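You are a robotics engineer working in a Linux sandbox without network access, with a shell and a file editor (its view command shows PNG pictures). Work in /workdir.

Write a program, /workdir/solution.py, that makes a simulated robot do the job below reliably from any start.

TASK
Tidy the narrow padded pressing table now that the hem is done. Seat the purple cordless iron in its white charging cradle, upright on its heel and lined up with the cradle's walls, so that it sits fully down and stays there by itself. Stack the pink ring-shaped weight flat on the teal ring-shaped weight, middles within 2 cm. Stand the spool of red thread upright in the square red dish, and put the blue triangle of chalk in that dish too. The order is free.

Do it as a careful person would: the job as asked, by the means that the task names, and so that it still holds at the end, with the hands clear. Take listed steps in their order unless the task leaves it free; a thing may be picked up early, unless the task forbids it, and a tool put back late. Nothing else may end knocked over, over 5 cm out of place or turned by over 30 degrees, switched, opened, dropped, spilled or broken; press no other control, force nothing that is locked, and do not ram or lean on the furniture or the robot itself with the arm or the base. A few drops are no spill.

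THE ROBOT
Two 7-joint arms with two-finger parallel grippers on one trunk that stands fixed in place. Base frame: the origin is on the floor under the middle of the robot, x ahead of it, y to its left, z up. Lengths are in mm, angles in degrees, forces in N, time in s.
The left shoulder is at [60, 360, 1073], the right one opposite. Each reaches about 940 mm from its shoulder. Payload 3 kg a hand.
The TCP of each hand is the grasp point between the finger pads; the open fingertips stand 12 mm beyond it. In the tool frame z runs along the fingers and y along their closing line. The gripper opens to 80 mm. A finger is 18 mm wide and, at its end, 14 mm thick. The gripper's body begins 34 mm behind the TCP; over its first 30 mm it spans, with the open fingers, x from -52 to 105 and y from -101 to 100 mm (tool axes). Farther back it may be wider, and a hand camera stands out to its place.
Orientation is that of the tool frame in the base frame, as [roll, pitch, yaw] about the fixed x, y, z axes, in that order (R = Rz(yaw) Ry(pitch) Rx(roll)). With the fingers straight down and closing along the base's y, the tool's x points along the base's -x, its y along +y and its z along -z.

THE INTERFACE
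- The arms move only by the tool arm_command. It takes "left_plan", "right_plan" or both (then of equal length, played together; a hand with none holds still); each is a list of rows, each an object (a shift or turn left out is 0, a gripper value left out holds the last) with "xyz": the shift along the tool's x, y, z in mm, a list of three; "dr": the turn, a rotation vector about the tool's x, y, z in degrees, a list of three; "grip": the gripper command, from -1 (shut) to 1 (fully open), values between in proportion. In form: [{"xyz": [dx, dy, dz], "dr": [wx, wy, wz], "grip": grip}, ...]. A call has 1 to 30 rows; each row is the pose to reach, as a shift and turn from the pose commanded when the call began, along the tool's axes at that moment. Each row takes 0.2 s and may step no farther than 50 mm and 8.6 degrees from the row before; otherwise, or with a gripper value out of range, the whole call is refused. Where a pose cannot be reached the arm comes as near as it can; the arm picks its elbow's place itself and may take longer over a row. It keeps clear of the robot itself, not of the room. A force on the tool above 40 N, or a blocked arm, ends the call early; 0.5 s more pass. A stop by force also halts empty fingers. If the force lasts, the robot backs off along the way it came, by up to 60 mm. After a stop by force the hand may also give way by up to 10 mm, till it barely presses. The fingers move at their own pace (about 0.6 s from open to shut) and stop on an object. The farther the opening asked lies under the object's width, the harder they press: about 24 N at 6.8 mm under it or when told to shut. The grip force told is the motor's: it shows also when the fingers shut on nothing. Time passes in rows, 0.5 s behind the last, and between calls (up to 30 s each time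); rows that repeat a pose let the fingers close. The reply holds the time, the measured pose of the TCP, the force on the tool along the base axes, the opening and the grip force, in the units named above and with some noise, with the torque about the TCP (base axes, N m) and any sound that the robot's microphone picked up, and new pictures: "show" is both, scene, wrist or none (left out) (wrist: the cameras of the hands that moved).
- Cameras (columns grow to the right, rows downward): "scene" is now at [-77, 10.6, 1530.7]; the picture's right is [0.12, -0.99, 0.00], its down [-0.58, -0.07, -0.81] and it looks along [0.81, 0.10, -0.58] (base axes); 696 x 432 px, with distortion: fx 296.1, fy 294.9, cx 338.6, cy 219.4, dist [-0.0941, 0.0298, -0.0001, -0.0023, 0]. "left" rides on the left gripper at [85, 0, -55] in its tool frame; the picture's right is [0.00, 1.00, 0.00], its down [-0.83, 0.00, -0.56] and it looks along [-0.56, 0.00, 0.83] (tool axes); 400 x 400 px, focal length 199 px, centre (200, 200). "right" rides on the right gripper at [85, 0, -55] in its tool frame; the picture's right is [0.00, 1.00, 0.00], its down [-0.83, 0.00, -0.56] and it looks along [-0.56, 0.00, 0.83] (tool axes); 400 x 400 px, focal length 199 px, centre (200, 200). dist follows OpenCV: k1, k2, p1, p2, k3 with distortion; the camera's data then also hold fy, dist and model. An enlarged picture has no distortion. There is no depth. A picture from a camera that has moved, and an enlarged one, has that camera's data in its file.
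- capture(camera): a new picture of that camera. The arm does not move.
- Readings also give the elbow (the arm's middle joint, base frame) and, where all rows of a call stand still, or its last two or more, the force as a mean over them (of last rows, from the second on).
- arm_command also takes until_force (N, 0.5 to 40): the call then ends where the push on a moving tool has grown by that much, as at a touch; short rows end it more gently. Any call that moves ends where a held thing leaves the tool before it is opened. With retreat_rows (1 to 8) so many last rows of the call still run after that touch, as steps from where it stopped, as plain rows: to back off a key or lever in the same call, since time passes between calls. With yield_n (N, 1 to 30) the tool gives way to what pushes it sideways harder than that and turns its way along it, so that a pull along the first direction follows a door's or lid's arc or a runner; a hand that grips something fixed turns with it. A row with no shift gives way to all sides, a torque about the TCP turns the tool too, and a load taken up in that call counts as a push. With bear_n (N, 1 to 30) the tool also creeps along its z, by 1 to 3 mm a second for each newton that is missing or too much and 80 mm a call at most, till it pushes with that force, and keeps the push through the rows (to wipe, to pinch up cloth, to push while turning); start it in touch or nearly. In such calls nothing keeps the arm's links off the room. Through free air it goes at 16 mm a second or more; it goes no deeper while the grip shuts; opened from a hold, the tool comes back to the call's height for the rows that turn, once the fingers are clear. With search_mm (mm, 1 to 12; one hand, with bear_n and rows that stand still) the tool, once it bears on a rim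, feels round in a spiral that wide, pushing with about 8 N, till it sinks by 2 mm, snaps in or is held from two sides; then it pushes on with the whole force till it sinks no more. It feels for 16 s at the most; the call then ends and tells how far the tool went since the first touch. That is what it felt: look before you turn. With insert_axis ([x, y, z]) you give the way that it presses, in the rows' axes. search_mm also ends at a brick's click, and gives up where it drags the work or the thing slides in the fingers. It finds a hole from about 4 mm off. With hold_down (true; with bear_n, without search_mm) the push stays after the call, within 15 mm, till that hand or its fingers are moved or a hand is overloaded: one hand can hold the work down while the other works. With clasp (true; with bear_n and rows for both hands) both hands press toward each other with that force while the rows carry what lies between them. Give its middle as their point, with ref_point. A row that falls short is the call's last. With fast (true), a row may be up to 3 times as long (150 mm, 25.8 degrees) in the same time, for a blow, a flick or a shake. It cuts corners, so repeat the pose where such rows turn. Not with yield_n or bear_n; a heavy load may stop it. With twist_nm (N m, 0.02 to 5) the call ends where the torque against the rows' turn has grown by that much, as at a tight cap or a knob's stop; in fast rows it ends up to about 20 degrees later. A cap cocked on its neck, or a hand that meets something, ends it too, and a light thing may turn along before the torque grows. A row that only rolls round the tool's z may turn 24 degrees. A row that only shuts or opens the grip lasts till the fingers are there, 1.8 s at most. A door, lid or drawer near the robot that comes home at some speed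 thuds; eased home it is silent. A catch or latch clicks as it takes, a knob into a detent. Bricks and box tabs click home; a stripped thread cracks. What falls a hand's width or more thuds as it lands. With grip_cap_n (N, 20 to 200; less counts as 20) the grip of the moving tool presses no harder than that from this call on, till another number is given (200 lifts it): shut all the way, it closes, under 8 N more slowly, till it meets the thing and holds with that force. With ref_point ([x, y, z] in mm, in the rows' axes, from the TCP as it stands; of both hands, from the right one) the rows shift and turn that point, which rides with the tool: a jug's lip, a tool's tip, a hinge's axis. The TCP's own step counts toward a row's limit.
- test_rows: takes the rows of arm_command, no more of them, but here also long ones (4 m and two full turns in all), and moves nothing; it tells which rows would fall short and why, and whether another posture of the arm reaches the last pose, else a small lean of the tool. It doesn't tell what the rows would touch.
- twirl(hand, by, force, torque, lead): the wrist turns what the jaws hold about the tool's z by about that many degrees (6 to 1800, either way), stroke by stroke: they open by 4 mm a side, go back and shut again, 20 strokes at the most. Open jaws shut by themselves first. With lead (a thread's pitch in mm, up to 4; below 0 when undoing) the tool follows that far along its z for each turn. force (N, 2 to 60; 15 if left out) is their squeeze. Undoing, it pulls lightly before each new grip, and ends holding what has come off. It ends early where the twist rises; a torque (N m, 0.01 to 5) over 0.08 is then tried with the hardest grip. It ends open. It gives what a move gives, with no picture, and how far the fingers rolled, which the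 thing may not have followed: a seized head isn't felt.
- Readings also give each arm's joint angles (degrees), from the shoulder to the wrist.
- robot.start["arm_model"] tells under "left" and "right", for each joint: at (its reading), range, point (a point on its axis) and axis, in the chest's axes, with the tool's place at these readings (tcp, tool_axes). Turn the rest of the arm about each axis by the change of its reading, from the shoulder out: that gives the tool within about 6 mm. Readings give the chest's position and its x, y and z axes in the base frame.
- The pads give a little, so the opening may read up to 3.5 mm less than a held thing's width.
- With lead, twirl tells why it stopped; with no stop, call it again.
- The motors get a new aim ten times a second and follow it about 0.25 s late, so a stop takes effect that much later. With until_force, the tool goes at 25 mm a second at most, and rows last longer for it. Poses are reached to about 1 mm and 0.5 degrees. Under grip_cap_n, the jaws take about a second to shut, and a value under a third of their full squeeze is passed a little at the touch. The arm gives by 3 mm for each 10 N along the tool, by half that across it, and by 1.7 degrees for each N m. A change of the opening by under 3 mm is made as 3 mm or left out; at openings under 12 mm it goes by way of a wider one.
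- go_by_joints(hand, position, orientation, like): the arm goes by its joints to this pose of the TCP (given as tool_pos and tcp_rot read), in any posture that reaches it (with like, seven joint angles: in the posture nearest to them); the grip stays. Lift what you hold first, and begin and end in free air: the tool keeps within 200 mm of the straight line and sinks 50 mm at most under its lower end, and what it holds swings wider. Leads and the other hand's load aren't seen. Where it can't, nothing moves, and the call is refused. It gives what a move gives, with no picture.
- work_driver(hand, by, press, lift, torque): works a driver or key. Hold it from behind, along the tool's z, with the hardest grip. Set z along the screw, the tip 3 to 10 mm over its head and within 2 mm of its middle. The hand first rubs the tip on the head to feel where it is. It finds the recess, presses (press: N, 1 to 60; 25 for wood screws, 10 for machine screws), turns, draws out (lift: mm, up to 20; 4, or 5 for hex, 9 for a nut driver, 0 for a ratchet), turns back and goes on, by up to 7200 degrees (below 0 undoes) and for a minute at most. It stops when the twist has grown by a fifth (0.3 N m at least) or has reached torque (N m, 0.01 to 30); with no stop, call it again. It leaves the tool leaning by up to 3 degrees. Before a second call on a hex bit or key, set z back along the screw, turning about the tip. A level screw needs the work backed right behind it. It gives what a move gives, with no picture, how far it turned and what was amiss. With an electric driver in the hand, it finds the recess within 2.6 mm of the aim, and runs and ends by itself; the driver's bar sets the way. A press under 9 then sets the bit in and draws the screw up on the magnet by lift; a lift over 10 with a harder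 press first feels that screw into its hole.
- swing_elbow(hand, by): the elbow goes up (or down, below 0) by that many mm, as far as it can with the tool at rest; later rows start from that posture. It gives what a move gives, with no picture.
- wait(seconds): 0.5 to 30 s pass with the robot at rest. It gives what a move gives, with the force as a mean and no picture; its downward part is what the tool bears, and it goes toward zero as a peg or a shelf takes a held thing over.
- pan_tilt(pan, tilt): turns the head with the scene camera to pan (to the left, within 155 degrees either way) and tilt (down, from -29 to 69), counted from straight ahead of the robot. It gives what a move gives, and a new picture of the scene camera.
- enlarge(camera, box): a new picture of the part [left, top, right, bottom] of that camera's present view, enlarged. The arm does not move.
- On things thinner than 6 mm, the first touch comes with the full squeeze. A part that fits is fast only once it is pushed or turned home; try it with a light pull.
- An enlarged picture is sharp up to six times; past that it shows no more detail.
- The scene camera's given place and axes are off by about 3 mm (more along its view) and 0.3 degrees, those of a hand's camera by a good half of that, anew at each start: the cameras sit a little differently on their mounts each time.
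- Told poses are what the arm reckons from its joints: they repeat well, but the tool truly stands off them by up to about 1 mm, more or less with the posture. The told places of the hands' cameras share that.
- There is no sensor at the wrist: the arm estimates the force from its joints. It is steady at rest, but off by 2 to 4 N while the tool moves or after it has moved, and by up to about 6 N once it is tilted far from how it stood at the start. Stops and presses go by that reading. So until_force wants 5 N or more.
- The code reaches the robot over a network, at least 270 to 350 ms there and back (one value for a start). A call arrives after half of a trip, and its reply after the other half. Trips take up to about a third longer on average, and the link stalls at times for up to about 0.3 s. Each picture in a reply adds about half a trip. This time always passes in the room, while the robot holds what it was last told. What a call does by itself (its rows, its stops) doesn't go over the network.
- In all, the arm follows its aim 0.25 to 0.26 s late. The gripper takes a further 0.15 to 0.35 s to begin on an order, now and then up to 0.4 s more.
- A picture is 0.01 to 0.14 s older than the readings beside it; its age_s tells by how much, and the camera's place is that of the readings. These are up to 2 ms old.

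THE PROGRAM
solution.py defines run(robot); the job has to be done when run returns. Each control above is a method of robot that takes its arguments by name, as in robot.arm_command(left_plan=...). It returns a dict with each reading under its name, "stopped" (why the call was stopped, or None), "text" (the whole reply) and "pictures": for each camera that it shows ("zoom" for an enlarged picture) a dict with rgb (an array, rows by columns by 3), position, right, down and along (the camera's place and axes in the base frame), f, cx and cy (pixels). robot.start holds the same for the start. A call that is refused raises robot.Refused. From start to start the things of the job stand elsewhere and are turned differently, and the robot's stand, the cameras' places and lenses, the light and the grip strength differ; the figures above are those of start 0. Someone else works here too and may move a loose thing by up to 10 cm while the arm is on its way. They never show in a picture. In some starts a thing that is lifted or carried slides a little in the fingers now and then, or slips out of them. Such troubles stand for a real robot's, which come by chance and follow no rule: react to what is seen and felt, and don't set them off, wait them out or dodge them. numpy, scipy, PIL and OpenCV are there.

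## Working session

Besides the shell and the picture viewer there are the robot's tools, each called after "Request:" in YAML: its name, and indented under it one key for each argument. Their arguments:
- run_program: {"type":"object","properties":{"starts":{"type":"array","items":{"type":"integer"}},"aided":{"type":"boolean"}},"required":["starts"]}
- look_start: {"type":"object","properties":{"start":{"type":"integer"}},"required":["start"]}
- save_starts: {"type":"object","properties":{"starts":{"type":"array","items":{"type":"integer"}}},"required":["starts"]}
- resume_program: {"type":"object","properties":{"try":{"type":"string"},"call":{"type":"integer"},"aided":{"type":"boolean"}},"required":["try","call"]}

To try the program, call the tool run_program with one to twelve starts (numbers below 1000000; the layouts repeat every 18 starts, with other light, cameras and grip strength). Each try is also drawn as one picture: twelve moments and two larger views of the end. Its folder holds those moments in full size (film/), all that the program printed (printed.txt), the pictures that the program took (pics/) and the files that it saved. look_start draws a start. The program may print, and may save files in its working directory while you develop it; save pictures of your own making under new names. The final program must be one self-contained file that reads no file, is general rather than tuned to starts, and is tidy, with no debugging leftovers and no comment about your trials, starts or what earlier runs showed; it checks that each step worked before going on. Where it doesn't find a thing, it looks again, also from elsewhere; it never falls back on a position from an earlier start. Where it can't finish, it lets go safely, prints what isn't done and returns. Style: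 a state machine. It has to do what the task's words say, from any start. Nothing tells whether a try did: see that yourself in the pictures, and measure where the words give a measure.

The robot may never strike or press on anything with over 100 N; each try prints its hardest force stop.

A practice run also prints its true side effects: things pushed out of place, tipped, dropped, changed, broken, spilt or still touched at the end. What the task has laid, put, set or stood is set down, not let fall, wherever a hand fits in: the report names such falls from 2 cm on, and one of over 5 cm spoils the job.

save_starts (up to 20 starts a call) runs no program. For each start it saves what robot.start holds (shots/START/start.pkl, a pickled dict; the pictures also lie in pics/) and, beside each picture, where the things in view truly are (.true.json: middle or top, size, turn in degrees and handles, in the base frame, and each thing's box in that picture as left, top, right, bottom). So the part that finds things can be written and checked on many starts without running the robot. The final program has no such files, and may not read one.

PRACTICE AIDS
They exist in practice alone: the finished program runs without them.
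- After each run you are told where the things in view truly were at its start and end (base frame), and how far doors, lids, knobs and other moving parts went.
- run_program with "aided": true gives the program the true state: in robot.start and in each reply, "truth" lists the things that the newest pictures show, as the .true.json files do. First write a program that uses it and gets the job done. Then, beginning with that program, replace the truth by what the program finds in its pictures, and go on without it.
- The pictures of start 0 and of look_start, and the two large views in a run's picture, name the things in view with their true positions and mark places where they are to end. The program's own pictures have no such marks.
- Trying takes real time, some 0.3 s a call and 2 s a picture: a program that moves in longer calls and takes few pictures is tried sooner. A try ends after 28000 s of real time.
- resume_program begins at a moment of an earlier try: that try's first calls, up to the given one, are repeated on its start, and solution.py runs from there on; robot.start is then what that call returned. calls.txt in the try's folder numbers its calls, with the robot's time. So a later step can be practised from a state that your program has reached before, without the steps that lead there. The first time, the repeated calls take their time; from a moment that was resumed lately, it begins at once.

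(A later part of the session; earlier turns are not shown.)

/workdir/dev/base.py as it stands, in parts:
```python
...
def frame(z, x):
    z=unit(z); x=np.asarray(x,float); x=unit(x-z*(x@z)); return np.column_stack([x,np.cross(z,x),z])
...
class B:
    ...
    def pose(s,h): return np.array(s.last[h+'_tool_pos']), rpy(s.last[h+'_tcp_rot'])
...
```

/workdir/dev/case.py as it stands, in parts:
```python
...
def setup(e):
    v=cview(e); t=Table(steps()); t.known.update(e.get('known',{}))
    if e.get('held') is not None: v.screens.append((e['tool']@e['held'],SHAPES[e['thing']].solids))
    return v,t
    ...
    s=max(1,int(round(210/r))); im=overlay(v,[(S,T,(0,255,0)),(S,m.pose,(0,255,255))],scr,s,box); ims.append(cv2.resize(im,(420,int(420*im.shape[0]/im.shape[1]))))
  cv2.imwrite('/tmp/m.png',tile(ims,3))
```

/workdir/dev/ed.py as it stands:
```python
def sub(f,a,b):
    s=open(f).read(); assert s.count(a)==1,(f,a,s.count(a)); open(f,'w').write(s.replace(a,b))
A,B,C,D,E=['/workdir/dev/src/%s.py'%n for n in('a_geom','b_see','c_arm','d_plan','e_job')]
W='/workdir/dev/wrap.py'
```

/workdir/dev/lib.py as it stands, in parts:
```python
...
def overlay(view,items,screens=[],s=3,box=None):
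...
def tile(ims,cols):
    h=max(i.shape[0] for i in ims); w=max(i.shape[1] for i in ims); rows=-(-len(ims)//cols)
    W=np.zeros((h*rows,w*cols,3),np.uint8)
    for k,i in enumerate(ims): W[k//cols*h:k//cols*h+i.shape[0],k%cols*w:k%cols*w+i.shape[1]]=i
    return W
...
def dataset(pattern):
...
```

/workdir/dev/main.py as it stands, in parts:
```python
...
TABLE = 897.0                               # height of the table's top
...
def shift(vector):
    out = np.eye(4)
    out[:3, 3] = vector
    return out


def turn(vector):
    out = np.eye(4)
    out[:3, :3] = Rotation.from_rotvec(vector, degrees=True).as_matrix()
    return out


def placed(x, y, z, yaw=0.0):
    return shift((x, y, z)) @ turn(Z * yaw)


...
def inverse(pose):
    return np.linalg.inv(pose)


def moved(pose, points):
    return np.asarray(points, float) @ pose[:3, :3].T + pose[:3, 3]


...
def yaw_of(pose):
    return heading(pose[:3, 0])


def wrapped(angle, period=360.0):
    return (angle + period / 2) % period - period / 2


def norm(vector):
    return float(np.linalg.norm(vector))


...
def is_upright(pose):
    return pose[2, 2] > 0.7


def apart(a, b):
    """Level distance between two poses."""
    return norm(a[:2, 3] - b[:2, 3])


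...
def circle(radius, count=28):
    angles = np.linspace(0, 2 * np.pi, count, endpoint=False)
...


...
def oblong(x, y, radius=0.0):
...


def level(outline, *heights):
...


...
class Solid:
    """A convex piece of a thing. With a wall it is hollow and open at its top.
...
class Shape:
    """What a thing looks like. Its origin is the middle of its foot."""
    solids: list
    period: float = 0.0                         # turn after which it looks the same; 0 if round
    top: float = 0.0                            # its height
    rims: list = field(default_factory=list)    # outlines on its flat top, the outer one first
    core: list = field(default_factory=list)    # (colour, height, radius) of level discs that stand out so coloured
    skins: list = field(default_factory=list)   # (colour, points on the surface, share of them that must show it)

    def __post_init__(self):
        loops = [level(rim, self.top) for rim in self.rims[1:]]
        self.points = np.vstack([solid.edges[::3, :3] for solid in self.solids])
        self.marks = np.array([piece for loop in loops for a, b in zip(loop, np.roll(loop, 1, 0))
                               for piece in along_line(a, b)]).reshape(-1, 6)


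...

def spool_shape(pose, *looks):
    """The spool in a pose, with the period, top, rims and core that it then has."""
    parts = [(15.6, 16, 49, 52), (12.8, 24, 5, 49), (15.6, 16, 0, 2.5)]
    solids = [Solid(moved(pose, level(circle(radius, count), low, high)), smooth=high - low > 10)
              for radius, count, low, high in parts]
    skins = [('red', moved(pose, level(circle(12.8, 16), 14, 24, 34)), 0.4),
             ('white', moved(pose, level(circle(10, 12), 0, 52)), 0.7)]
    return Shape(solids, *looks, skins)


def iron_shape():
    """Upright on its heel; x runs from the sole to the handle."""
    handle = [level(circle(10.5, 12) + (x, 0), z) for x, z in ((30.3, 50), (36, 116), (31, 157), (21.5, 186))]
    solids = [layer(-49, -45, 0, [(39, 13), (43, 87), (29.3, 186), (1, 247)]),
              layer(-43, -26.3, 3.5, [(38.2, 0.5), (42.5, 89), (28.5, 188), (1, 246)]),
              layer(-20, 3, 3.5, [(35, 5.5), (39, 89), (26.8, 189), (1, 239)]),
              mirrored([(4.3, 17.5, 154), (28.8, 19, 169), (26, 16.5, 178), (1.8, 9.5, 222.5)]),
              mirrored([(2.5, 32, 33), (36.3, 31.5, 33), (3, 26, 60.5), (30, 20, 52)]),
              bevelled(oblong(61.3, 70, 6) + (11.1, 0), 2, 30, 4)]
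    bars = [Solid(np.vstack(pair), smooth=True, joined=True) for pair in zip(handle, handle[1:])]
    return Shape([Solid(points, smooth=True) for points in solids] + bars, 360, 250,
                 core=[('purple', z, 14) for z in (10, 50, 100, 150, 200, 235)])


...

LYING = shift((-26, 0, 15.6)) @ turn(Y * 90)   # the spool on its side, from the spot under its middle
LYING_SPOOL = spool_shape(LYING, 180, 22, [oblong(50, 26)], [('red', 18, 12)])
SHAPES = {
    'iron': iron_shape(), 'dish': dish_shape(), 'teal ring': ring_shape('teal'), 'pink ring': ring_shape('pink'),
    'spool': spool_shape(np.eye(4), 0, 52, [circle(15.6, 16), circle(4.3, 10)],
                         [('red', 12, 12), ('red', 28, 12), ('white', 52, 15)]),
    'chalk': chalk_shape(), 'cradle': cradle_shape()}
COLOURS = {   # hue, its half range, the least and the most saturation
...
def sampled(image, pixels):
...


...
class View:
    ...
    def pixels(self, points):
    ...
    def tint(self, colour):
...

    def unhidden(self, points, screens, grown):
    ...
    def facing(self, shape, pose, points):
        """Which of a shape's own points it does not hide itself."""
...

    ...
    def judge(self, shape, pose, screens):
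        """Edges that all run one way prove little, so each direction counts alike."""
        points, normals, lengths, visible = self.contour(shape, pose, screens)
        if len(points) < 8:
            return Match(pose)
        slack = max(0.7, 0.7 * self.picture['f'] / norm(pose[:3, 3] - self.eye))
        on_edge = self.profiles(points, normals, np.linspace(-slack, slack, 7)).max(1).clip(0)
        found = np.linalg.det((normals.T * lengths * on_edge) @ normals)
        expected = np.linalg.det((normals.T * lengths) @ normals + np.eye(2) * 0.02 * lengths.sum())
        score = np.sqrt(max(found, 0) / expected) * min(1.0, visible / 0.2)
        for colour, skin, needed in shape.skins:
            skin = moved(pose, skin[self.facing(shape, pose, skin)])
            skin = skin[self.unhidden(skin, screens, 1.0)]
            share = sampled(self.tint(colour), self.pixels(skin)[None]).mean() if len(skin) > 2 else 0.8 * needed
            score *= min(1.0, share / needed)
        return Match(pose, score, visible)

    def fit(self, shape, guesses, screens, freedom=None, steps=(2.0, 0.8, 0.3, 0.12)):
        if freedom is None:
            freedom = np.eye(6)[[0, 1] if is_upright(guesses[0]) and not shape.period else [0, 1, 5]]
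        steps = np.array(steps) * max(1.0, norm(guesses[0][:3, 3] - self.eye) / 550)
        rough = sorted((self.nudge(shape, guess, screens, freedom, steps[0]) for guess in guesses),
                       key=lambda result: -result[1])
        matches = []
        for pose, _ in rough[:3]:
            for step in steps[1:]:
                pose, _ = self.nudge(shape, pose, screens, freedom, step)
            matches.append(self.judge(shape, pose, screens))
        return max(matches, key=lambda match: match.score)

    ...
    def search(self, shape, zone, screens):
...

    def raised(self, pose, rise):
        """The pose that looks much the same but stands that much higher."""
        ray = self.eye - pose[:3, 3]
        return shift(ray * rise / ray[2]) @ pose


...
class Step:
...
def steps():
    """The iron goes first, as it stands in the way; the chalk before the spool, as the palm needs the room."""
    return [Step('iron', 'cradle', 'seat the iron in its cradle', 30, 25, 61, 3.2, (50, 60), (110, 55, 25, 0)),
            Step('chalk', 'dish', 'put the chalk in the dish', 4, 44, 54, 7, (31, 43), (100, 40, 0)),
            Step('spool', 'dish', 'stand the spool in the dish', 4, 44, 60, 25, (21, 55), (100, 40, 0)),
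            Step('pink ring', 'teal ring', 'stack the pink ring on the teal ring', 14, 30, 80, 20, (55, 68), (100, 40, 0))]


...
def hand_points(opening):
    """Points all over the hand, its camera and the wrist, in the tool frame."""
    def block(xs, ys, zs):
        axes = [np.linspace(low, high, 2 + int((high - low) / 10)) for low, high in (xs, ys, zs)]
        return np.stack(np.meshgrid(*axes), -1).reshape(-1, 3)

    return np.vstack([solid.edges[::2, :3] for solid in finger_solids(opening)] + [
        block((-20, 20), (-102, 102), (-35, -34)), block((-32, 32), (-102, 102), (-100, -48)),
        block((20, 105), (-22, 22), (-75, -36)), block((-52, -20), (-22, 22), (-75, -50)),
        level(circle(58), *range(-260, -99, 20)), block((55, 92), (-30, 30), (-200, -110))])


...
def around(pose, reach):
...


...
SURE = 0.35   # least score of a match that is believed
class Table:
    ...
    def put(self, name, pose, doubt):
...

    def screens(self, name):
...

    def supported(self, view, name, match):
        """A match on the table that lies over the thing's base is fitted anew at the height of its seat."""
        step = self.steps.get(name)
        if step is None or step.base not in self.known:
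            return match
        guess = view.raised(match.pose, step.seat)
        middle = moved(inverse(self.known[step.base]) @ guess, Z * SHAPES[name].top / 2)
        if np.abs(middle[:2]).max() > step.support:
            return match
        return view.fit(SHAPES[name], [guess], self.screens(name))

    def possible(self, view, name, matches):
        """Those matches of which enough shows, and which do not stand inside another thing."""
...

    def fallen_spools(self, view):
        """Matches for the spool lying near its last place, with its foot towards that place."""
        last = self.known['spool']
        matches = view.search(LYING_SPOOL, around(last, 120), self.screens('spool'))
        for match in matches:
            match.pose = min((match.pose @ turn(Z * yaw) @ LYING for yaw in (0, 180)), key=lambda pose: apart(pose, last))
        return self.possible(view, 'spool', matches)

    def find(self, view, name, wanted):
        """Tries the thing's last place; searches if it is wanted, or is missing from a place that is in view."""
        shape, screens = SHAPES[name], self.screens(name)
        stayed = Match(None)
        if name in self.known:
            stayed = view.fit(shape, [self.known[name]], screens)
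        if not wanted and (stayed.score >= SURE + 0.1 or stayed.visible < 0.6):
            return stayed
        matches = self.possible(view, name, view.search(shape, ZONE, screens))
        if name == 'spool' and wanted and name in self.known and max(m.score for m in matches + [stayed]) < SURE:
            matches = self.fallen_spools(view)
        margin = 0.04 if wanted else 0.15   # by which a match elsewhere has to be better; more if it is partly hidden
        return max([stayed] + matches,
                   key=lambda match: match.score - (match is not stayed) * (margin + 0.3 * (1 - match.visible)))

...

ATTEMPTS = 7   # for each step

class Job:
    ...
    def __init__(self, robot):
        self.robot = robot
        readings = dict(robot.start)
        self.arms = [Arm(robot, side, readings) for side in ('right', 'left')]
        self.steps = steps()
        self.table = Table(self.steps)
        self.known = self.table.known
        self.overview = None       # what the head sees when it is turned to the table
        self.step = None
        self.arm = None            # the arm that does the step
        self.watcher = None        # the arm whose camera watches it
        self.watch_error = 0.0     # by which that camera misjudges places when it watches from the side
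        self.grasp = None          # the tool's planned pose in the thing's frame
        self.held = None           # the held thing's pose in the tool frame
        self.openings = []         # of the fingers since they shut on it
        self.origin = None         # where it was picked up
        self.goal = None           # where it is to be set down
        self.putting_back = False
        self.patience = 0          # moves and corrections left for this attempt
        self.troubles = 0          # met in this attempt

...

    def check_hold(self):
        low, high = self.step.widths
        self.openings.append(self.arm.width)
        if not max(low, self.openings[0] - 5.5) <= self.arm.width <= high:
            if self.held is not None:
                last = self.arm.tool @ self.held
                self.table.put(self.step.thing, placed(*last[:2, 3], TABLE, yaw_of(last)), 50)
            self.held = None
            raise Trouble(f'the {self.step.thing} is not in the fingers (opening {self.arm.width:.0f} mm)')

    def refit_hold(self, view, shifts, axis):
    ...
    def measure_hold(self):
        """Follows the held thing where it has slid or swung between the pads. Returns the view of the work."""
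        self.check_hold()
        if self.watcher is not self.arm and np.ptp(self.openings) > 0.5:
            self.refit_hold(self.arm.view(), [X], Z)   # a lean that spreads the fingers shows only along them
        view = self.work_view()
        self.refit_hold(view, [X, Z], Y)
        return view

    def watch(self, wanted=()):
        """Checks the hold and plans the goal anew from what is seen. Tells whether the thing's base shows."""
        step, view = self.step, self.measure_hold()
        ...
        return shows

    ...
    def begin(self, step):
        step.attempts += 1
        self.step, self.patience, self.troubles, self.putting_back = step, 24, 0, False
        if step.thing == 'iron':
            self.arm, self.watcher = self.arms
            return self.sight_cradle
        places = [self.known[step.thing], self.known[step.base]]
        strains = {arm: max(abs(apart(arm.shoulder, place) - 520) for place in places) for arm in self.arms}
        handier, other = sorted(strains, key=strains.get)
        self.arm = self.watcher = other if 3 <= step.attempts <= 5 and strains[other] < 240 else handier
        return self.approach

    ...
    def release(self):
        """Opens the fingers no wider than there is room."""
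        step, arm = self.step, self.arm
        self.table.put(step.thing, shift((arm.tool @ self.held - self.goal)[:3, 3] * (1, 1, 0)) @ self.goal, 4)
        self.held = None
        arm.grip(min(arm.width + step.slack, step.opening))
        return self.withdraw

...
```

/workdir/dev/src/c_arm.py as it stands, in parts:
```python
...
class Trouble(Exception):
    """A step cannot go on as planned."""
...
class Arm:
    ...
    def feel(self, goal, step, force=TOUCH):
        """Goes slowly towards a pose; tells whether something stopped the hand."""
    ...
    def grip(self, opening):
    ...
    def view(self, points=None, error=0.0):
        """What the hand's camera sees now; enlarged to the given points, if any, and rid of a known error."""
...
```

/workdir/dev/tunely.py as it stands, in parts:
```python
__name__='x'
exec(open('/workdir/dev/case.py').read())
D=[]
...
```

```bash
cd /workdir; export OMP_NUM_THREADS=1; rm -rf dev/src_bak3; cp -r dev/src dev/src_bak3; python3 - <<'E'
exec(open('/workdir/dev/ed.py').read())
s=open(A).read()
a=s.index('def spool_shape'); b=s.index('def iron_shape')
s=s[:a]+'''def spool_solids(pose):
    parts = [(15.6, 16, 49, 52), (12.8, 24, 5, 49), (15.6, 16, 0, 2.5)]
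    return [Solid(moved(pose, level(circle(radius, count), low, high)), smooth=high - low > 10)
            for radius, count, low, high in parts]


def spool_shape():
    return Shape(spool_solids(np.eye(4)), 0, 52, [circle(15.6, 16), circle(4.3, 10)],
                 [('red', 12, 12), ('red', 28, 12), ('white', 52, 15)],
                 [('red', level(circle(12.8, 16), 14, 24, 34), 0.4), ('white', level(circle(10, 12), 52), 0.7)])


def fallen_spool_shape(pose):
    skins = [('red', level(circle(12.8, 16), 9, 17, 26, 35, 43), 0.55),
             ('white', level(circle(15.2, 24), 1.5), 0.8), ('white', level(circle(15.2, 24), 50.5), 0.8)]
    return Shape(spool_solids(pose), 180, 52, skins=[(colour, moved(pose, skin), share) for colour, skin, share in skins])


'''+s[b:]
s=s.replace('''LYING = shift((-26, 0, 15.6))''','''LYING = shift((-26, 0, 13))''').replace('''LYING_SPOOL = spool_shape(LYING, 180, 22, [oblong(50, 26)], [('red', 18, 12)])''','LYING_SPOOL = fallen_spool_shape(LYING)')
s=s.replace('''    'spool': spool_shape(np.eye(4), 0, 52, [circle(15.6, 16), circle(4.3, 10)],
                         [('red', 12, 12), ('red', 28, 12), ('white', 52, 15)]),
    'chalk\'''','''    'spool': spool_shape(), 'chalk\'''')
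open(A,'w').write(s)
E
cat > dev/tunely2.py <<'E'
exec(open('/workdir/dev/tunely.py').read().split('L=shift')[0].replace('[::3]','[::2]'))
S=LYING_SPOOL
def tinted(self,shape,zone,count=6,cell=3,dy=10):
    plan=np.stack(np.meshgrid(np.arange(*zone[0],cell),np.arange(*zone[1],cell),TABLE),-1).reshape(-1,1,3)
    yaws=np.arange(0,shape.period,dy)
    scores=np.array([np.prod([sampled(self.tint(colour),self.pixels(plan+moved(turn(Z*yaw),skin[skin[:,2]>15]))).mean(1) for colour,skin,_ in shape.skins],0) for yaw in yaws])
    out=[]
    for _ in range(count):
        k,i=np.unravel_index(scores.argmax(),scores.shape); out.append((placed(*plan[i,0],yaws[k]),scores[k,i]))
        scores[:,np.linalg.norm(plan-plan[i],axis=2)[:,0]<16]=-1
    return out
if len(sys.argv)<2:
  for e,v,t in D:
    c=np.array(e['raw']['spool']['centre']); scr=t.screens('spool')
    m=v.fit(S,[placed(*c[:2],c[2]-13,yaw) for yaw in range(0,180,15)],scr)
    t0=time.time(); C=tinted(v,S,around(t.known['spool'],120)); dt=time.time()-t0
    flat=v.raised(m.pose,TABLE-m.pose[2,3])
    out=[]
    for P,s in C[:4]:
        mm=v.fit(S,[P],scr,steps=(1.2,.5,.2)); out.append('%s%.2f/%.2f'%('*' if apart(P,flat)<10 else '',s,mm.score)+(' e%.0f'%norm(v.raised(mm.pose,c[2]-13-TABLE)[:2,3]-c[:2]) if apart(P,flat)<10 else ''))
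    print(e['run'][-8:],e['call'],e['state'][:4],int(c[2]),'true %.2f v%.1f'%(m.score,m.visible),'|',' | '.join(out))
  print(dt)
E
python3 dev/tunely2.py
```

```text
_start52 126 reco 910 true 0.38 v1.0 | *0.52/0.39 e1 | 0.48/0.04 | 0.43/0.06 | 0.43/0.05
_start52 130 surv 910 true 0.36 v1.0 | 0.54/0.13 | *0.53/0.35 e11 | 0.50/0.15 | 0.49/0.08
_start52 132 surv 910 true 0.00 v0.0 | 0.00/0.00 | 0.00/0.00 | 0.00/0.00 | 0.00/0.00
_start52 135 surv 910 true 0.58 v1.0 | *0.93/0.57 e1 | 0.55/0.16 | 0.46/0.12 | 0.46/0.00
_start52 139 surv 910 true 0.44 v1.0 | *0.95/0.44 e1 | 0.52/0.10 | 0.51/0.24 | 0.50/0.20
_start52 144 surv 910 true 0.00 v0.0 | 0.03/0.01 | 0.02/0.00 | 0.02/0.04 | 0.00/0.00
_start53 106 reco 919 true 0.55 v1.0 | 0.91/0.26 | 0.77/0.24 | 0.72/0.19 | 0.62/0.13
_start53 110 surv 919 true 0.27 v0.9 | 0.85/0.11 | 0.77/0.26 | 0.69/0.09 | 0.68/0.18
_start53 112 surv 919 true 0.00 v0.0 | 0.00/0.00 | 0.00/0.00 | 0.00/0.00 | 0.00/0.00
_start53 115 surv 919 true 0.38 v1.0 | 0.91/0.29 | 0.74/0.21 | 0.72/0.20 | 0.69/0.06
_start53 119 surv 919 true 0.49 v1.0 | 0.90/0.05 | 0.79/0.17 | 0.78/0.10 | 0.74/0.20
_start53 124 surv 919 true 0.00 v0.0 | 0.12/0.03 | 0.11/0.03 | 0.09/0.03 | 0.02/0.00
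_start55 88 reco 918 true 0.53 v1.0 | *0.95/0.43 e2 | 0.64/0.17 | 0.55/0.01 | 0.46/0.03
_start55 92 surv 918 true 0.42 v0.8 | *0.74/0.39 e9 | 0.64/0.06 | 0.58/0.16 | 0.57/0.16
_start55 94 surv 918 true 0.00 v0.0 | 0.00/0.00 | 0.00/0.00 | 0.00/0.00 | 0.00/0.00
_start55 97 surv 918 true 0.53 v1.0 | *0.99/0.57 e4 | 0.71/0.21 | 0.55/0.10 | 0.47/0.18
_start55 101 surv 918 true 0.47 v1.0 | *1.00/0.21 e8 | 0.75/0.28 | 0.68/0.08 | 0.63/0.15
_start55 106 surv 918 true 0.00 v0.0 | 0.15/0.03 | 0.15/0.04 | 0.14/0.05 | 0.07/0.02
_start52 194 reco 910 true 0.46 v0.9 | *0.56/0.43 e0 | 0.48/0.09 | 0.44/0.09 | 0.44/0.19
_start52 198 surv 910 true 0.33 v0.9 | *0.56/0.33 e9 | 0.52/0.05 | 0.52/0.11 | 0.49/0.12
_start52 201 reco 910 true 0.58 v1.0 | *0.93/0.58 e0 | 0.57/0.11 | 0.53/0.26 | 0.52/0.04
_start52 205 reco 910 true 0.55 v1.0 | *1.00/0.54 e0 | 0.57/0.27 | 0.52/0.10 | 0.52/0.08
_start52 209 surv 910 true 0.33 v0.9 | *0.52/0.17 e16 | 0.52/0.11 | 0.51/0.04 | 0.50/0.03
_start52 213 reco 910 true 0.55 v1.0 | *0.96/0.55 e1 | 0.73/0.15 | 0.65/0.11 | 0.54/0.19
_start52 217 surv 910 true 0.33 v0.9 | *0.53/0.32 e8 | 0.52/0.11 | 0.51/0.13 | 0.50/0.12
_start52 221 appr 910 true 0.58 v1.0 | *0.98/0.59 e0 | 0.56/0.11 | 0.52/0.07 | 0.51/0.26
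_start52 226 reac 910 true 0.65 v1.0 | *1.00/0.65 e1 | 0.51/0.02 | 0.50/0.07 | 0.49/0.30
_start53 86 insp 920 true 0.49 v1.0 | *0.80/0.50 e2 | 0.47/0.12 | 0.46/0.13 | 0.43/0.05
_start53 91 appr 920 true 0.47 v1.0 | *0.99/0.45 e1 | 0.72/0.09 | 0.63/0.02 | 0.62/0.11
_start53 96 reac 920 true 0.39 v1.0 | *0.93/0.44 e1 | 0.55/0.08 | 0.48/0.05 | 0.43/0.07
_start53 112 surv 910 true 0.50 v1.0 | *0.93/0.50 e8 | 0.72/0.25 | 0.56/0.10 | 0.49/0.25
_start53 117 reac 910 true 0.71 v1.0 | *1.00/0.70 e0 | 0.59/0.09 | 0.54/0.13 | 0.48/0.17
_start53 131 insp 910 true 0.66 v1.0 | *1.00/0.66 e0 | 0.63/0.00 | 0.51/0.16 | 0.49/0.14
_start53 135 appr 910 true 0.56 v1.0 | *0.77/0.56 e1 | 0.59/0.08 | 0.36/0.09 | 0.34/0.03
_start53 162 insp 910 true 0.55 v1.0 | *0.85/0.55 e1 | 0.54/0.10 | 0.48/0.00 | 0.43/0.06
_start53 166 appr 910 true 0.59 v1.0 | *1.00/0.62 e0 | 0.54/0.16 | 0.53/0.15 | 0.46/0.09
_start53 171 reac 910 true 0.63 v1.0 | *1.00/0.63 e0 | 0.65/0.09 | 0.52/0.14 | 0.50/0.15
_start53 181 insp 910 true 0.65 v1.0 | *1.00/0.66 e1 | 0.54/0.11 | 0.49/0.03 | 0.44/0.11
_start53 186 appr 910 true 0.61 v1.0 | *1.00/0.62 e2 | 0.57/0.18 | 0.54/0.05 | 0.50/0.04
_start53 191 reac 910 true 0.60 v1.0 | *1.00/0.60 e3 | 0.59/0.14 | 0.52/0.18 | 0.51/0.20
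_start53 205 surv 910 true 0.39 v1.0 | *0.76/0.30 e6 | 0.50/0.09 | 0.49/0.06 | 0.48/0.11
_start53 208 appr 910 true 0.58 v1.0 | 0.65/0.20 | *0.62/0.58 e1 | 0.54/0.12 | 0.49/0.14
_start53 213 reac 910 true 0.65 v1.0 | *0.57/0.65 e1 | 0.49/0.12 | 0.49/0.12 | 0.46/0.15
_start55 92 insp 916 true 0.45 v0.9 | *0.90/0.38 e4 | 0.58/0.16 | 0.58/0.08 | 0.44/0.05
_start55 97 appr 916 true 0.53 v0.9 | *1.00/0.45 e6 | 0.60/0.19 | 0.49/0.09 | 0.47/0.00
_start55 102 reac 916 true 0.56 v1.0 | *0.99/0.44 e3 | 0.66/0.17 | 0.56/0.13 | 0.47/0.04
_start55 108 reac 916 true 0.54 v1.0 | *0.99/0.45 e3 | 0.65/0.00 | 0.60/0.02 | 0.60/0.21
_start55 113 appr 916 true 0.49 v0.9 | *0.99/0.50 e3 | 0.60/0.13 | 0.49/0.14 | 0.46/0.02
_start55 118 reac 916 true 0.56 v1.0 | *1.00/0.42 e4 | 0.68/0.32 | 0.54/0.09 | 0.49/0.07
_start55 124 reac 916 true 0.52 v1.0 | *1.00/0.51 e1 | 0.73/0.00 | 0.71/0.11 | 0.71/0.05
_start55 140 insp 910 true 0.55 v1.0 | *1.00/0.56 e3 | 0.56/0.13 | 0.53/0.15 | 0.48/0.09
_start55 144 appr 910 true 0.51 v1.0 | *0.82/0.51 e1 | 0.64/0.08 | 0.59/0.12 | 0.56/0.23
_start55 149 reac 910 true 0.64 v1.0 | *0.90/0.65 e2 | 0.51/0.16 | 0.47/0.21 | 0.46/0.12
_start61 90 insp 921 true 0.38 v1.0 | *0.88/0.35 e5 | 0.70/0.16 | 0.56/0.31 | 0.54/0.14
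_start61 95 appr 921 true 0.34 v1.0 | *0.88/0.40 e5 | 0.67/0.15 | 0.58/0.21 | 0.55/0.32
_start61 101 appr 921 true 0.30 v1.0 | *0.83/0.39 e5 | 0.68/0.17 | 0.55/0.12 | 0.51/0.23
_start61 107 appr 921 true 0.33 v1.0 | *0.85/0.38 e4 | 0.71/0.20 | 0.56/0.14 | 0.51/0.23
_start61 113 appr 921 true 0.40 v1.0 | *0.86/0.35 e5 | 0.68/0.14 | 0.53/0.24 | 0.51/0.16
_start61 118 reac 921 true 0.51 v1.0 | *0.90/0.33 e3 | 0.56/0.03 | 0.45/0.12 | 0.42/0.10
_start61 134 surv 910 true 0.51 v1.0 | *0.95/0.51 e4 | 0.59/0.05 | 0.57/0.10 | 0.53/0.07
_start61 139 reac 910 true 0.65 v1.0 | *0.93/0.64 e1 | 0.71/0.15 | 0.56/0.00 | 0.53/0.10
_start62 82 reco 910 true 0.39 v1.0 | *0.50/0.37 e1 | 0.44/0.07 | 0.43/0.05 | 0.40/0.03
_start62 86 surv 910 true 0.23 v1.0 | *0.54/0.23 e10 | 0.50/0.08 | 0.49/0.19 | 0.49/0.11
_start62 90 appr 910 true 0.60 v1.0 | *0.93/0.60 e1 | 0.62/0.18 | 0.54/0.04 | 0.52/0.20
_start62 95 reac 910 true 0.65 v1.0 | *0.92/0.62 e1 | 0.56/0.23 | 0.52/0.07 | 0.51/0.10
start203 87 insp 917 true 0.56 v1.0 | 0.82/0.22 | *0.63/0.50 e2 | 0.49/0.18 | 0.48/0.13
start203 90 surv 917 true 0.58 v0.9 | 0.85/0.20 | *0.55/0.52 e7 | 0.54/0.08 | 0.49/0.12
start203 92 surv 917 true 0.52 v0.9 | 0.75/0.12 | *0.58/0.49 e7 | 0.56/0.08 | 0.55/0.14
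start203 96 surv 917 true 0.00 v0.0 | 0.10/0.03 | 0.10/0.03 | 0.03/0.02 | 0.02/0.00
start203 101 surv 917 true 0.54 v1.0 | 0.85/0.20 | *0.78/0.50 e2 | 0.70/0.14 | 0.66/0.01
start203 107 appr 917 true 0.00 v0.0 | 0.59/0.09 | 0.58/0.19 | 0.54/0.24 | 0.53/0.14
start203 112 appr 917 true 0.32 v1.0 | *1.00/0.48 e2 | 0.79/0.19 | *0.62/0.11 e9 | 0.58/0.30
start203 117 reac 917 true 0.30 v0.9 | *0.93/0.45 e5 | 0.58/0.14 | 0.47/0.08 | 0.47/0.08
start203 187 surv 914 true 0.49 v0.9 | 0.83/0.13 | *0.64/0.45 e7 | 0.59/0.14 | 0.55/0.12
start203 193 reac 914 true 0.31 v0.9 | *0.84/0.34 e4 | 0.83/0.21 | 0.59/0.27 | 0.57/0.13
start203 198 appr 914 true 0.31 v0.9 | *0.86/0.34 e6 | 0.83/0.32 | 0.63/0.11 | 0.60/0.08
start203 203 reac 914 true 0.42 v1.0 | *0.90/0.37 e5 | 0.67/0.19 | 0.56/0.13 | 0.53/0.45
start203 223 surv 910 true 0.45 v1.0 | *0.91/0.45 e7 | 0.54/0.08 | 0.51/0.14 | 0.48/0.08
start203 228 reac 910 true 0.60 v1.0 | *0.99/0.59 e1 | 0.51/0.31 | 0.46/0.20 | 0.44/0.09
start204 86 reco 910 true 0.57 v1.0 | *1.00/0.58 e2 | 0.65/0.16 | 0.58/0.11 | 0.51/0.20
start204 90 surv 910 true 0.56 v1.0 | *1.00/0.56 e2 | 0.61/0.27 | 0.53/0.16 | 0.52/0.19
start204 96 reac 910 true 0.59 v1.0 | *0.93/0.41 e1 | 0.56/0.13 | 0.46/0.18 | 0.44/0.05
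start204 116 insp 910 true 0.67 v1.0 | 0.71/0.38 | 0.44/0.07 | 0.44/0.06 | *0.43/0.15 e14
start204 121 appr 910 true 0.41 v1.0 | *0.73/0.40 e5 | 0.43/0.08 | 0.43/0.15 | 0.41/0.09
start204 126 reac 910 true 0.52 v1.0 | *0.87/0.36 e6 | 0.52/0.08 | 0.48/0.15 | 0.43/0.14
start204 140 surv 910 true 0.52 v1.0 | *0.98/0.50 e8 | 0.60/0.08 | 0.55/0.10 | 0.54/0.13
start204 145 reac 910 true 0.61 v1.0 | 0.62/0.08 | 0.58/0.19 | *0.55/0.61 e1 | 0.49/0.09
0.25693726539611816
```

```bash
cd /workdir; export OMP_NUM_THREADS=1; python3 - <<'E'
exec(open('/workdir/dev/ed.py').read())
sub(B,'''    def raised(self''','''    def comb(self, shape, zone, screens, count=20, cell=3.0):
        """A slower search, for a thing on its own colour: starts from the poses that suit the skins on its top."""
        plan = np.stack(np.meshgrid(np.arange(*zone[0], cell), np.arange(*zone[1], cell), TABLE), -1).reshape(-1, 1, 3)
        yaws = np.arange(0, shape.period, 10)
        scores = np.ones((len(yaws), len(plan)))
        for row, yaw in zip(scores, yaws):
            for colour, skin, _ in shape.skins:
                top = moved(turn(Z * yaw), skin[skin[:, 2] > shape.top / 2])
                row *= sampled(self.tint(colour), self.pixels(plan + top)).mean(1)
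        matches = []
        for _ in range(count):
            k, i = np.unravel_index(scores.argmax(), scores.shape)
            alike = np.abs(wrapped(yaws - yaws[k], shape.period)) < 35
            scores[np.outer(alike, np.linalg.norm(plan - plan[i], axis=2) < 12)] = -1
            matches.append(self.fit(shape, [placed(*plan[i, 0], yaws[k])], screens))
        return matches

    def raised(self''')
sub(A,"Shape(spool_solids(pose), 180, 52, skins","Shape(spool_solids(pose), 180, 29, skins")
sub(D,"view.search(LYING_SPOOL,","view.comb(LYING_SPOOL,")
sub(D,'''        last = self.known['spool']
        matches = view.comb(LYING_SPOOL, around(last, 120), self.screens('spool'))
        for match in matches:
            match.pose = min((match.pose @ turn(Z * yaw) @ LYING for yaw in (0, 180)), key=lambda pose: apart(pose, last))
        return self.possible(view, 'spool', matches)
''','''        last = self.known['spool']
        matches = view.comb(LYING_SPOOL, around(last, 150), self.screens('spool'))
        for match in matches:
            match.pose = min((match.pose @ turn(Z * yaw) @ LYING for yaw in (0, 180)), key=lambda pose: apart(pose, last))
        return self.possible(view, 'spool', matches)
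''')
E
grep -n "SHAPES\[" dev/src/*.py | cut -c1-170
```

```text
dev/src/d_plan.py:46:    gaps = [solid.distance(moved(inverse(pose), points[points[:, 2] < pose[2, 3] + SHAPES[name].top + 30]))
dev/src/d_plan.py:47:            for name, pose in known.items() if name not in without for solid in SHAPES[name].solids]
dev/src/d_plan.py:127:        return [(pose, SHAPES[other].solids) for other, pose in self.known.items() if other != name]
dev/src/d_plan.py:135:        middle = moved(inverse(self.known[step.base]) @ guess, Z * SHAPES[name].top / 2)
dev/src/d_plan.py:138:        return view.fit(SHAPES[name], [guess], self.screens(name))
dev/src/d_plan.py:143:                if match.visible > 0.4 and clearance(moved(match.pose, SHAPES[name].points), self.known, [name]) > -12]
dev/src/d_plan.py:155:        shape, screens = SHAPES[name], self.screens(name)
dev/src/d_plan.py:189:        shape, pose, screens = SHAPES[name], self.known[name], self.screens(name)
dev/src/e_job.py:68:        points = [corners(zone)] + [moved(pose, Z * SHAPES[name].top) for name, pose in self.known.items()
dev/src/e_job.py:104:        outline = moved(iron, SHAPES['iron'].points * (1, 1.6, 1.1) - Z * 15)
dev/src/e_job.py:121:        tool, shape = self.arm.tool, SHAPES[self.step.thing]
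dev/src/e_job.py:142:        view.screens.append((self.arm.tool @ self.held, SHAPES[step.thing].solids))
dev/src/e_job.py:187:        points = np.vstack([hand_points(self.arm.width)[::2], moved(self.held, SHAPES[self.step.thing].points)])
```

```bash
cd /workdir; export OMP_NUM_THREADS=1; python3 - <<'E'
exec(open('/workdir/dev/ed.py').read())
s=open(A).read()
a=s.index('def spool_solids'); b=s.index('def iron_shape')
s=s[:a]+'''def spool_shape():
    flange, thread = circle(15.6, 16), circle(12.8, 16)
    solids = [Solid(level(flange, 49, 52)), Solid(level(circle(12.8, 24), 5, 49), smooth=True),
              Solid(level(flange, 0, 2.5))]
    return Shape(solids, 0, 52, [flange, circle(4.3, 10)], [('red', 12, 12), ('red', 28, 12), ('white', 52, 15)],
                 [('red', level(thread, 14, 24, 34), 0.4), ('white', level(circle(10, 12), 0, 52), 0.7)],
                 [('red', level(thread, 9, 17, 26, 35, 43), 0.5)]
                 + [('white', level(circle(15.2, 24), z), 0.8) for z in (1.5, 50.5)])


'''+s[b:]
s=s.replace('LYING_SPOOL = fallen_spool_shape(LYING)\n','')
open(A,'w').write(s)
sub(A,'''share of them that must show it)
''','''share of them that must show it)
    flanks: list = field(default_factory=list)  # the skins that count instead when it lies on its side
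''')
sub(B,"for colour, skin, needed in shape.skins:","for colour, skin, needed in shape.skins if is_upright(pose) else shape.flanks:")
s=open(B).read()
a=s.index('    def comb'); b=s.index('    def raised')
s=s[:a]+'''    def search_fallen(self, shape, lying, zone, screens, count=20, cell=3.0):
        """Fits a shape that lies on its side, from those poses in which its flanks best show their colours."""
        plan = np.stack(np.meshgrid(np.arange(*zone[0], cell), np.arange(*zone[1], cell), TABLE), -1).reshape(-1, 1, 3)
        yaws = np.arange(0, 180, 10)
        scores = np.ones((len(yaws), len(plan)))
        for row, yaw in zip(scores, yaws):
            for colour, skin, _ in shape.flanks:
                skin = moved(turn(Z * yaw) @ lying, skin)
                row *= sampled(self.tint(colour), self.pixels(plan + skin[skin[:, 2] > lying[2, 3] + 2])).mean(1)
        matches = []
        for _ in range(count):
            k, i = np.unravel_index(scores.argmax(), scores.shape)
            alike = np.abs(wrapped(yaws - yaws[k], 180)) < 35
            scores[np.outer(alike, np.linalg.norm(plan - plan[i], axis=2) < 12)] = -1
            matches.append(self.fit(shape, [placed(*plan[i, 0], yaws[k]) @ lying], screens))
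        return matches

'''+s[b:]
open(B,'w').write(s)
sub(D,'''        matches = view.comb(LYING_SPOOL, around(last, 150), self.screens('spool'))
        for match in matches:
            match.pose = min((match.pose @ turn(Z * yaw) @ LYING for yaw in (0, 180)), key=lambda pose: apart(pose, last))
''','''        matches = view.search_fallen(SHAPES['spool'], LYING, around(last, 150), self.screens('spool'))
        for match in matches:
            ends = [match.pose @ inverse(LYING) @ turn(Z * yaw) @ LYING for yaw in (0, 180)]
            match.pose = min(ends, key=lambda pose: apart(pose, last))
''')
sub(D,'''    """Points all over the hand, its camera and the wrist, in the tool frame."""''','''    """Points all over the fingers and between their pads, the hand, its camera and the wrist, in the tool frame."""''')
sub(D,'''        block((-20, 20), (-102, 102), (-35, -34)), block''','''        block((-9, 9), (-opening / 2, opening / 2), (-6, 9), 2),
        block((-20, 20), (-102, 102), (-35, -34)), block''')
sub(D,'''    def block(xs, ys, zs):
        axes = [np.linspace(low, high, 2 + int((high - low) / 10)) for low, high in (xs, ys, zs)]''','''    def block(xs, ys, zs):
        axes = [np.linspace(low, high, 2 + int((high - low) / 10)) for low, high in (xs, ys, zs)]''')
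sub(D,'''        block((-9, 9), (-opening / 2, opening / 2), (-6, 9), 2),
''','''        [(x, y, 9) for x in (-9, 9) for y in np.linspace(-opening / 2, opening / 2, 30)],
''')
sub(D,"(21, 55)","(21, 53.3)")
sub(E,"ATTEMPTS = 7 ","ATTEMPTS = 9 ")
sub(E,"3 <= step.attempts <= 5","5 <= step.attempts <= 7")
# hold amiss
sub(E,'''    def check_hold(self):
        low, high = self.step.widths
        self.openings.append(self.arm.width)
        if not max(low, self.openings[0] - 5.5) <= self.arm.width <= high:
            if self.held is not None:
                last = self.arm.tool @ self.held
                self.table.put(self.step.thing, placed(*last[:2, 3], TABLE, yaw_of(last)), 50)
            self.held = None
            raise Trouble(f'the {self.step.thing} is not in the fingers (opening {self.arm.width:.0f} mm)')
''','''    def holds_well(self):
        low, high = self.step.widths
        return max(low, self.openings[0] - 5.5) <= self.arm.width <= high

    def check_hold(self):
        self.openings.append(self.arm.width)
        if not self.holds_well():
            raise Trouble(f'no good hold on the {self.step.thing} (opening {self.arm.width:.0f} mm)')
''')
sub(E,'''        self.openings = []
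        self.check_hold()
        self.origin = self.known.pop(step.thing)
''','''        self.openings = [arm.width]
        self.origin = self.known.pop(step.thing)
''')
sub(E,'''        self.check_hold()
        if not self.putting_back:
            self.putting_back, self.patience = True, 12
            self.watch()
            return self.carry
        arm.feel(shift(Z * (TABLE - 5 - (arm.tool @ self.held)[2, 3])) @ arm.tool, 2)
        self.goal = arm.tool @ self.held
        return self.release
''','''        if self.holds_well() and not self.putting_back:
            self.putting_back, self.patience = True, 12
            self.watch()
            return self.carry
        arm.grip(0)
        self.goal = self.origin
        if arm.width > 2:
            arm.feel(shift(Z * (TABLE - 5 - (arm.tool @ self.held)[2, 3])) @ arm.tool, 2)
            self.goal = arm.tool @ self.held
        return self.release
''')
sub(E,"@ self.goal, 4)","@ self.goal, np.inf)")
E
cat > dev/evally3.py <<'E'
exec(open('/workdir/dev/tunely.py').read().split('L=shift')[0].replace('[::3]','[::2]'))
R=[]
for e,v,t in D:
    c=np.array(e['raw']['spool']['centre']); px=v.pixels(c)
    if (px<10).any() or (px>v.size-10).any(): continue
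    t.known['spool']=placed(c[0]+15,c[1]-10,TABLE); t0=time.time(); m=t.find(v,'spool',True); dt=time.time()-t0
    d=moved(m.pose,Z*26)-c; ok=m.score>=SURE and norm(d[:2])<(5 if e['hand'] else 12) and not is_upright(m.pose); R.append(ok)
    if not ok: print(e['run'][-11:],e['call'],e['state'][:4],int(c[2]),'%.2f v%.1f'%(m.score,m.visible),d.round(),'UP' if is_upright(m.pose) else '')
print(sum(R),len(R),dt)
E
python3 dev/evally3.py
```

```text
024_start53 106 reco 919 0.35 v0.9 [ 2. -2. -5.] 
024_start53 110 surv 919 0.24 v1.0 [ 5. -8.  4.] UP
024_start55 88 reco 918 0.36 v0.9 [ 1. -6. -4.] 
026_start52 217 surv 910 0.34 v0.9 [ 7. -3.  0.] 
026_start53 86 insp 920 0.45 v1.0 [ 3. -5. -6.] 
026_start53 96 reac 920 0.47 v1.0 [-3. -9. -6.] 
026_start53 205 surv 910 0.29 v1.0 [-3. -6.  0.] 
026_start55 108 reac 916 0.58 v1.0 [ 3. -6. -2.] 
026_start55 118 reac 916 0.50 v1.0 [ 2. -6. -2.] 
026_start61 90 insp 921 0.34 v1.0 [-1. -3. -7.] 
026_start61 118 reac 921 0.40 v0.8 [-9. -6.  6.] UP
026_start62 86 surv 910 0.22 v1.0 [ 17. -10.  13.] UP
29_start203 101 surv 917 0.28 v1.0 [ 0. -5. -3.] 
29_start203 112 appr 917 0.35 v1.0 [-1. -4. -3.] 
29_start203 193 reac 914 0.33 v0.9 [-2. -4.  0.] 
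29_start203 198 appr 914 0.32 v0.9 [-49.  16.   0.] 
29_start204 145 reac 910 0.23 v1.0 [-2. -4.  0.] 
62 79 0.8893163204193115
```

```bash
cd /workdir; export OMP_NUM_THREADS=1; python3 - <<'E'
exec(open('/workdir/dev/ed.py').read())
sub(B,'''        if freedom is None:
            freedom = np.eye(6)[[0, 1] if is_upright(guesses[0]) and not shape.period else [0, 1, 5]]
''','''        """The best match near the guesses. Unless told otherwise, the shape slides level and turns about its middle."""
        if freedom is None:
            freedom = np.eye(6)[[0, 1] if is_upright(guesses[0]) and not shape.period else [0, 1, 5]]
            freedom[:, :3] += np.cross(guesses[0][:3, 2] * shape.top / 2, np.radians(freedom[:, 3:]))
''')
E
python3 dev/evally3.py
```

```text
024_start53 110 surv 919 0.24 v1.0 [ 5. -8.  4.] UP
024_start55 88 reco 918 0.48 v0.9 [ 1. -5. -4.] 
024_start55 92 surv 918 0.33 v0.8 [-2. -7. -4.] 
024_start55 101 surv 918 0.42 v0.9 [-3. -5. -4.] 
026_start53 86 insp 920 0.41 v0.9 [ 3. -5. -6.] 
026_start53 96 reac 920 0.47 v1.0 [-3. -9. -6.] 
026_start53 205 surv 910 0.30 v1.0 [-2. -6.  0.] 
026_start55 97 appr 916 0.45 v0.9 [ 2. -6. -2.] 
026_start55 124 reac 916 0.54 v1.0 [ 3. -6. -2.] 
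026_start61 95 appr 921 0.34 v1.0 [-2. -3. -7.] 
026_start61 118 reac 921 0.40 v0.8 [-9. -6.  6.] UP
026_start62 86 surv 910 0.22 v1.0 [ 17. -10.  13.] UP
29_start203 101 surv 917 0.29 v1.0 [ 0. -5. -3.] 
29_start203 112 appr 917 0.34 v1.0 [-0. -3. -3.] 
29_start203 193 reac 914 0.32 v0.9 [-1. -4.  0.] 
29_start203 198 appr 914 0.31 v0.9 [-49.  16.   0.] 
29_start204 145 reac 910 0.31 v1.0 [-2. -1.  0.] 
62 79 0.9138803482055664
```

```bash
cd /workdir; export OMP_NUM_THREADS=1; cat > dev/lying2.py <<'E'
__name__='x'
exec(open('/workdir/dev/case.py').read())
ims=[]; S=SHAPES['spool']
def shares(v,P,scr):
    o=[]
    for colour,skin,needed in S.flanks:
        skin=moved(P,skin[v.facing(S,P,skin)]); skin=skin[v.unhidden(skin,scr,1.0)]; o.append('%.2f(%d)'%(sampled(v.tint(colour),v.pixels(skin)[None]).mean(),len(skin)))
    return ' '.join(o)+' edge %.2f'%v.judge(Shape(S.solids,0,52,S.rims),P,scr).score
for run,call in [('029_start203',101),('029_start203',112),('029_start203',193),('029_start204',145),('026_start53',96),('026_start61',118),('026_start61',95),('026_start55',124)]:
    e=[e for e in dataset(run) if e['call']==call][0]
    v,t=setup(e); c=np.array(e['raw']['spool']['centre']); scr=t.screens('spool')
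    m=max((v.fit(S,[placed(*c[:2],c[2]-13,yaw)@LYING],scr,steps=(.5,.2)) for yaw in range(0,180,4)),key=lambda m:m.score)
    t.known['spool']=placed(c[0]+15,c[1]-10,TABLE); f=t.find(v,'spool',True)
    px=v.pixels(moved(m.pose,S.points)); cc=(px.min(0)+px.max(0))/2; r=(px.max(0)-px.min(0)).max()*.6+10; box=np.r_[cc-r,cc+r].clip(0)
    s=max(1,int(round(200/r))); print(run,call,'true %.2f'%m.score,shares(v,m.pose,scr),'| found %.2f'%f.score,shares(v,f.pose,scr))
    im=overlay(v,[(S,m.pose,(0,255,0)),(S,f.pose,(0,255,255))],scr,s,box); ims.append(cv2.resize(im,None,fx=380/max(im.shape),fy=380/max(im.shape)))
cv2.imwrite('/tmp/m.png',tile(ims,4))
E
python3 dev/lying2.py
```

```text
029_start203 101 true 0.56 0.76(45) 0.88(14) 1.00(13) edge 0.56 | found 0.29 0.81(45) 0.55(14) 0.77(13) edge 0.43
029_start203 112 true 0.53 1.00(45) 1.00(13) 1.00(13) edge 0.53 | found 0.34 1.00(45) 0.62(13) 0.95(12) edge 0.44
029_start203 193 true 0.51 0.86(45) 0.80(14) 1.00(12) edge 0.51 | found 0.32 0.97(45) 0.55(14) 0.82(11) edge 0.47
029_start204 145 true 0.63 0.56(45) 1.00(13) 1.00(13) edge 0.63 | found 0.31 0.43(45) 1.00(13) 1.00(13) edge 0.36
026_start53 96 true 0.41 0.71(45) 0.74(14) 0.76(13) edge 0.47 | found 0.47 0.78(45) 0.89(14) 1.00(13) edge 0.47
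026_start61 118 true 0.51 0.64(45) 1.00(14) 0.84(12) edge 0.51 | found 0.40 0.67(44) 0.00(7) 0.79(12) edge 0.40
026_start61 95 true 0.46 0.64(45) 0.82(13) 1.00(13) edge 0.46 | found 0.34 0.82(41) 0.62(13) 0.82(12) edge 0.44
026_start55 124 true 0.57 0.80(50) 0.88(12) 0.81(13) edge 0.57 | found 0.54 1.00(45) 1.00(14) 1.00(12) edge 0.54
```

```bash
cd /workdir; export OMP_NUM_THREADS=1; python3 - <<'E'
exec(open('/workdir/dev/ed.py').read())
sub(B,'''        """The best match near the guesses. Unless told otherwise, the shape slides level and turns about its middle."""
        if freedom is None:
            freedom = np.eye(6)[[0, 1] if is_upright(guesses[0]) and not shape.period else [0, 1, 5]]
            freedom[:, :3] += np.cross(guesses[0][:3, 2] * shape.top / 2, np.radians(freedom[:, 3:]))
''','''        """The best match near the guesses. Unless told otherwise, the shape slides level and turns about its middle."""
        if freedom is None and is_upright(guesses[0]):
            freedom = np.eye(6)[[0, 1, 5] if shape.period else [0, 1]]
        elif freedom is None:   # in short steps, lest the straight sides catch on other edges
            spin = np.r_[np.cross(guesses[0][:3, 2] * shape.top / 2, np.radians(Z)), Z]
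            freedom = np.vstack([np.eye(6)[:2] * KK, spin])
''')
sub(D,"max(m.score for m in matches + [stayed]) < SURE:\n            matches = self","max(m.score for m in matches + [stayed]) < SURE + 0.1:\n            matches += self")
E
for k in 0.25 0.4; do sed "s/^R=\[\]/R=[];KK=$k/" dev/evally3.py > /tmp/e3.py; python3 /tmp/e3.py; done
```

```text
024_start53 106 reco 919 0.28 v1.0 [-14. -12.  -5.] 
024_start53 110 surv 919 0.34 v0.9 [ 2. -8. -5.] 
024_start55 88 reco 918 0.46 v0.9 [ 1. -5. -4.] 
026_start53 86 insp 920 0.42 v0.9 [ 4. -5. -6.] 
026_start53 96 reac 920 0.26 v1.0 [-1. -2. -6.] 
026_start53 205 surv 910 0.30 v1.0 [-1. -6.  0.] 
026_start55 102 reac 916 0.38 v1.0 [-1. -9. -2.] 
026_start55 113 appr 916 0.44 v0.9 [ 1. -6. -2.] 
026_start55 124 reac 916 0.51 v1.0 [ 0. -7. -2.] 
026_start61 90 insp 921 0.35 v1.0 [-1. -3. -7.] 
026_start61 95 appr 921 0.34 v1.0 [-2. -3. -7.] 
026_start61 107 appr 921 0.34 v1.0 [-1. -3. -7.] 
026_start61 113 appr 921 0.33 v1.0 [-1. -3. -7.] 
026_start61 118 reac 921 0.40 v0.8 [-9. -6.  6.] UP
29_start203 117 reac 917 0.45 v0.9 [-1.  6. -3.] 
29_start203 203 reac 914 0.45 v1.0 [-0.  7.  0.] 
29_start204 86 reco 910 0.37 v1.0 [-5.  2.  0.] 
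29_start204 96 reac 910 0.39 v1.0 [-5.  2.  0.] 
29_start204 145 reac 910 0.31 v1.0 [-2. -1.  0.] 
60 79 0.9656412601470947
024_start53 106 reco 919 0.28 v1.0 [-14. -13.  -5.] 
024_start53 110 surv 919 0.33 v0.9 [ 2. -8. -5.] 
026_start53 86 insp 920 0.40 v0.9 [ 3. -5. -6.] 
026_start53 96 reac 920 0.27 v1.0 [-1. -2. -6.] 
026_start53 205 surv 910 0.29 v1.0 [-3. -6.  0.] 
026_start55 102 reac 916 0.47 v1.0 [-0. -7. -2.] 
026_start55 118 reac 916 0.51 v1.0 [ 2. -6. -2.] 
026_start61 90 insp 921 0.34 v1.0 [-1. -3. -7.] 
026_start61 95 appr 921 0.34 v1.0 [-2. -3. -7.] 
026_start61 107 appr 921 0.33 v1.0 [-1. -3. -7.] 
026_start61 118 reac 921 0.47 v0.8 [ 6.  2. -7.] 
29_start203 117 reac 917 0.46 v0.9 [-1.  6. -3.] 
29_start203 203 reac 914 0.46 v1.0 [-0.  7.  0.] 
66 79 0.9081606864929199
```

```bash
cd /workdir; export OMP_NUM_THREADS=1; python3 - <<'E'
exec(open('/workdir/dev/ed.py').read())
sub(D,'''        guess = view.raised(match.pose, step.seat)
        middle = moved(inverse(self.known[step.base]) @ guess, Z * SHAPES[name].top / 2)
''','''        guesses = [view.raised(match.pose, step.seat)]
        middle = moved(inverse(self.known[step.base]) @ guesses[0], Z * SHAPES[name].top / 2)
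''')
sub(D,'''        return view.fit(SHAPES[name], [guess], self.screens(name))
''','''        if not is_upright(match.pose):   # a fallen spool may lie partly on the chalk
            guesses.append(view.raised(match.pose, step.seat + 5))
        return view.fit(SHAPES[name], guesses, self.screens(name))
''')
E
for k in 0.4 0.55; do sed "s/^R=\[\]/R=[];KK=$k/" dev/evally3.py > /tmp/e3.py; python3 /tmp/e3.py; done
```

```text
024_start53 106 reco 919 0.44 v1.0 [-3. -7.  0.] 
024_start53 110 surv 919 0.33 v0.9 [ 2. -8. -5.] 
026_start53 205 surv 910 0.29 v1.0 [-3. -6.  0.] 
026_start55 102 reac 916 0.47 v1.0 [-0. -7. -2.] 
026_start55 118 reac 916 0.51 v1.0 [ 2. -6. -2.] 
026_start61 90 insp 921 0.33 v1.0 [12.  3. -2.] 
026_start61 95 appr 921 0.33 v1.0 [13.  3. -2.] 
026_start61 107 appr 921 0.33 v1.0 [13.  2. -2.] 
026_start61 118 reac 921 0.47 v0.8 [ 6.  2. -7.] 
29_start203 117 reac 917 0.46 v0.9 [-1.  6. -3.] 
29_start203 203 reac 914 0.46 v1.0 [-0.  7.  0.] 
68 79 0.9359705448150635
024_start53 110 surv 919 0.24 v1.0 [ 5. -8.  4.] UP
026_start53 96 reac 920 0.47 v1.0 [-3. -9. -6.] 
026_start53 205 surv 910 0.29 v1.0 [-2. -6.  0.] 
026_start55 102 reac 916 0.51 v1.0 [ 3. -6. -2.] 
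026_start55 108 reac 916 0.59 v1.0 [ 3. -6. -2.] 
026_start55 118 reac 916 0.51 v1.0 [ 3. -6. -2.] 
026_start61 95 appr 921 0.34 v1.0 [-1. -3. -7.] 
026_start62 86 surv 910 0.22 v1.0 [ 17. -10.  13.] UP
29_start203 112 appr 917 0.34 v1.0 [ 1. -2. -3.] 
29_start203 198 appr 914 0.41 v1.0 [2. 7. 0.] 
29_start204 145 reac 910 0.31 v1.0 [-2. -1.  0.] 
68 79 0.9329469203948975
```

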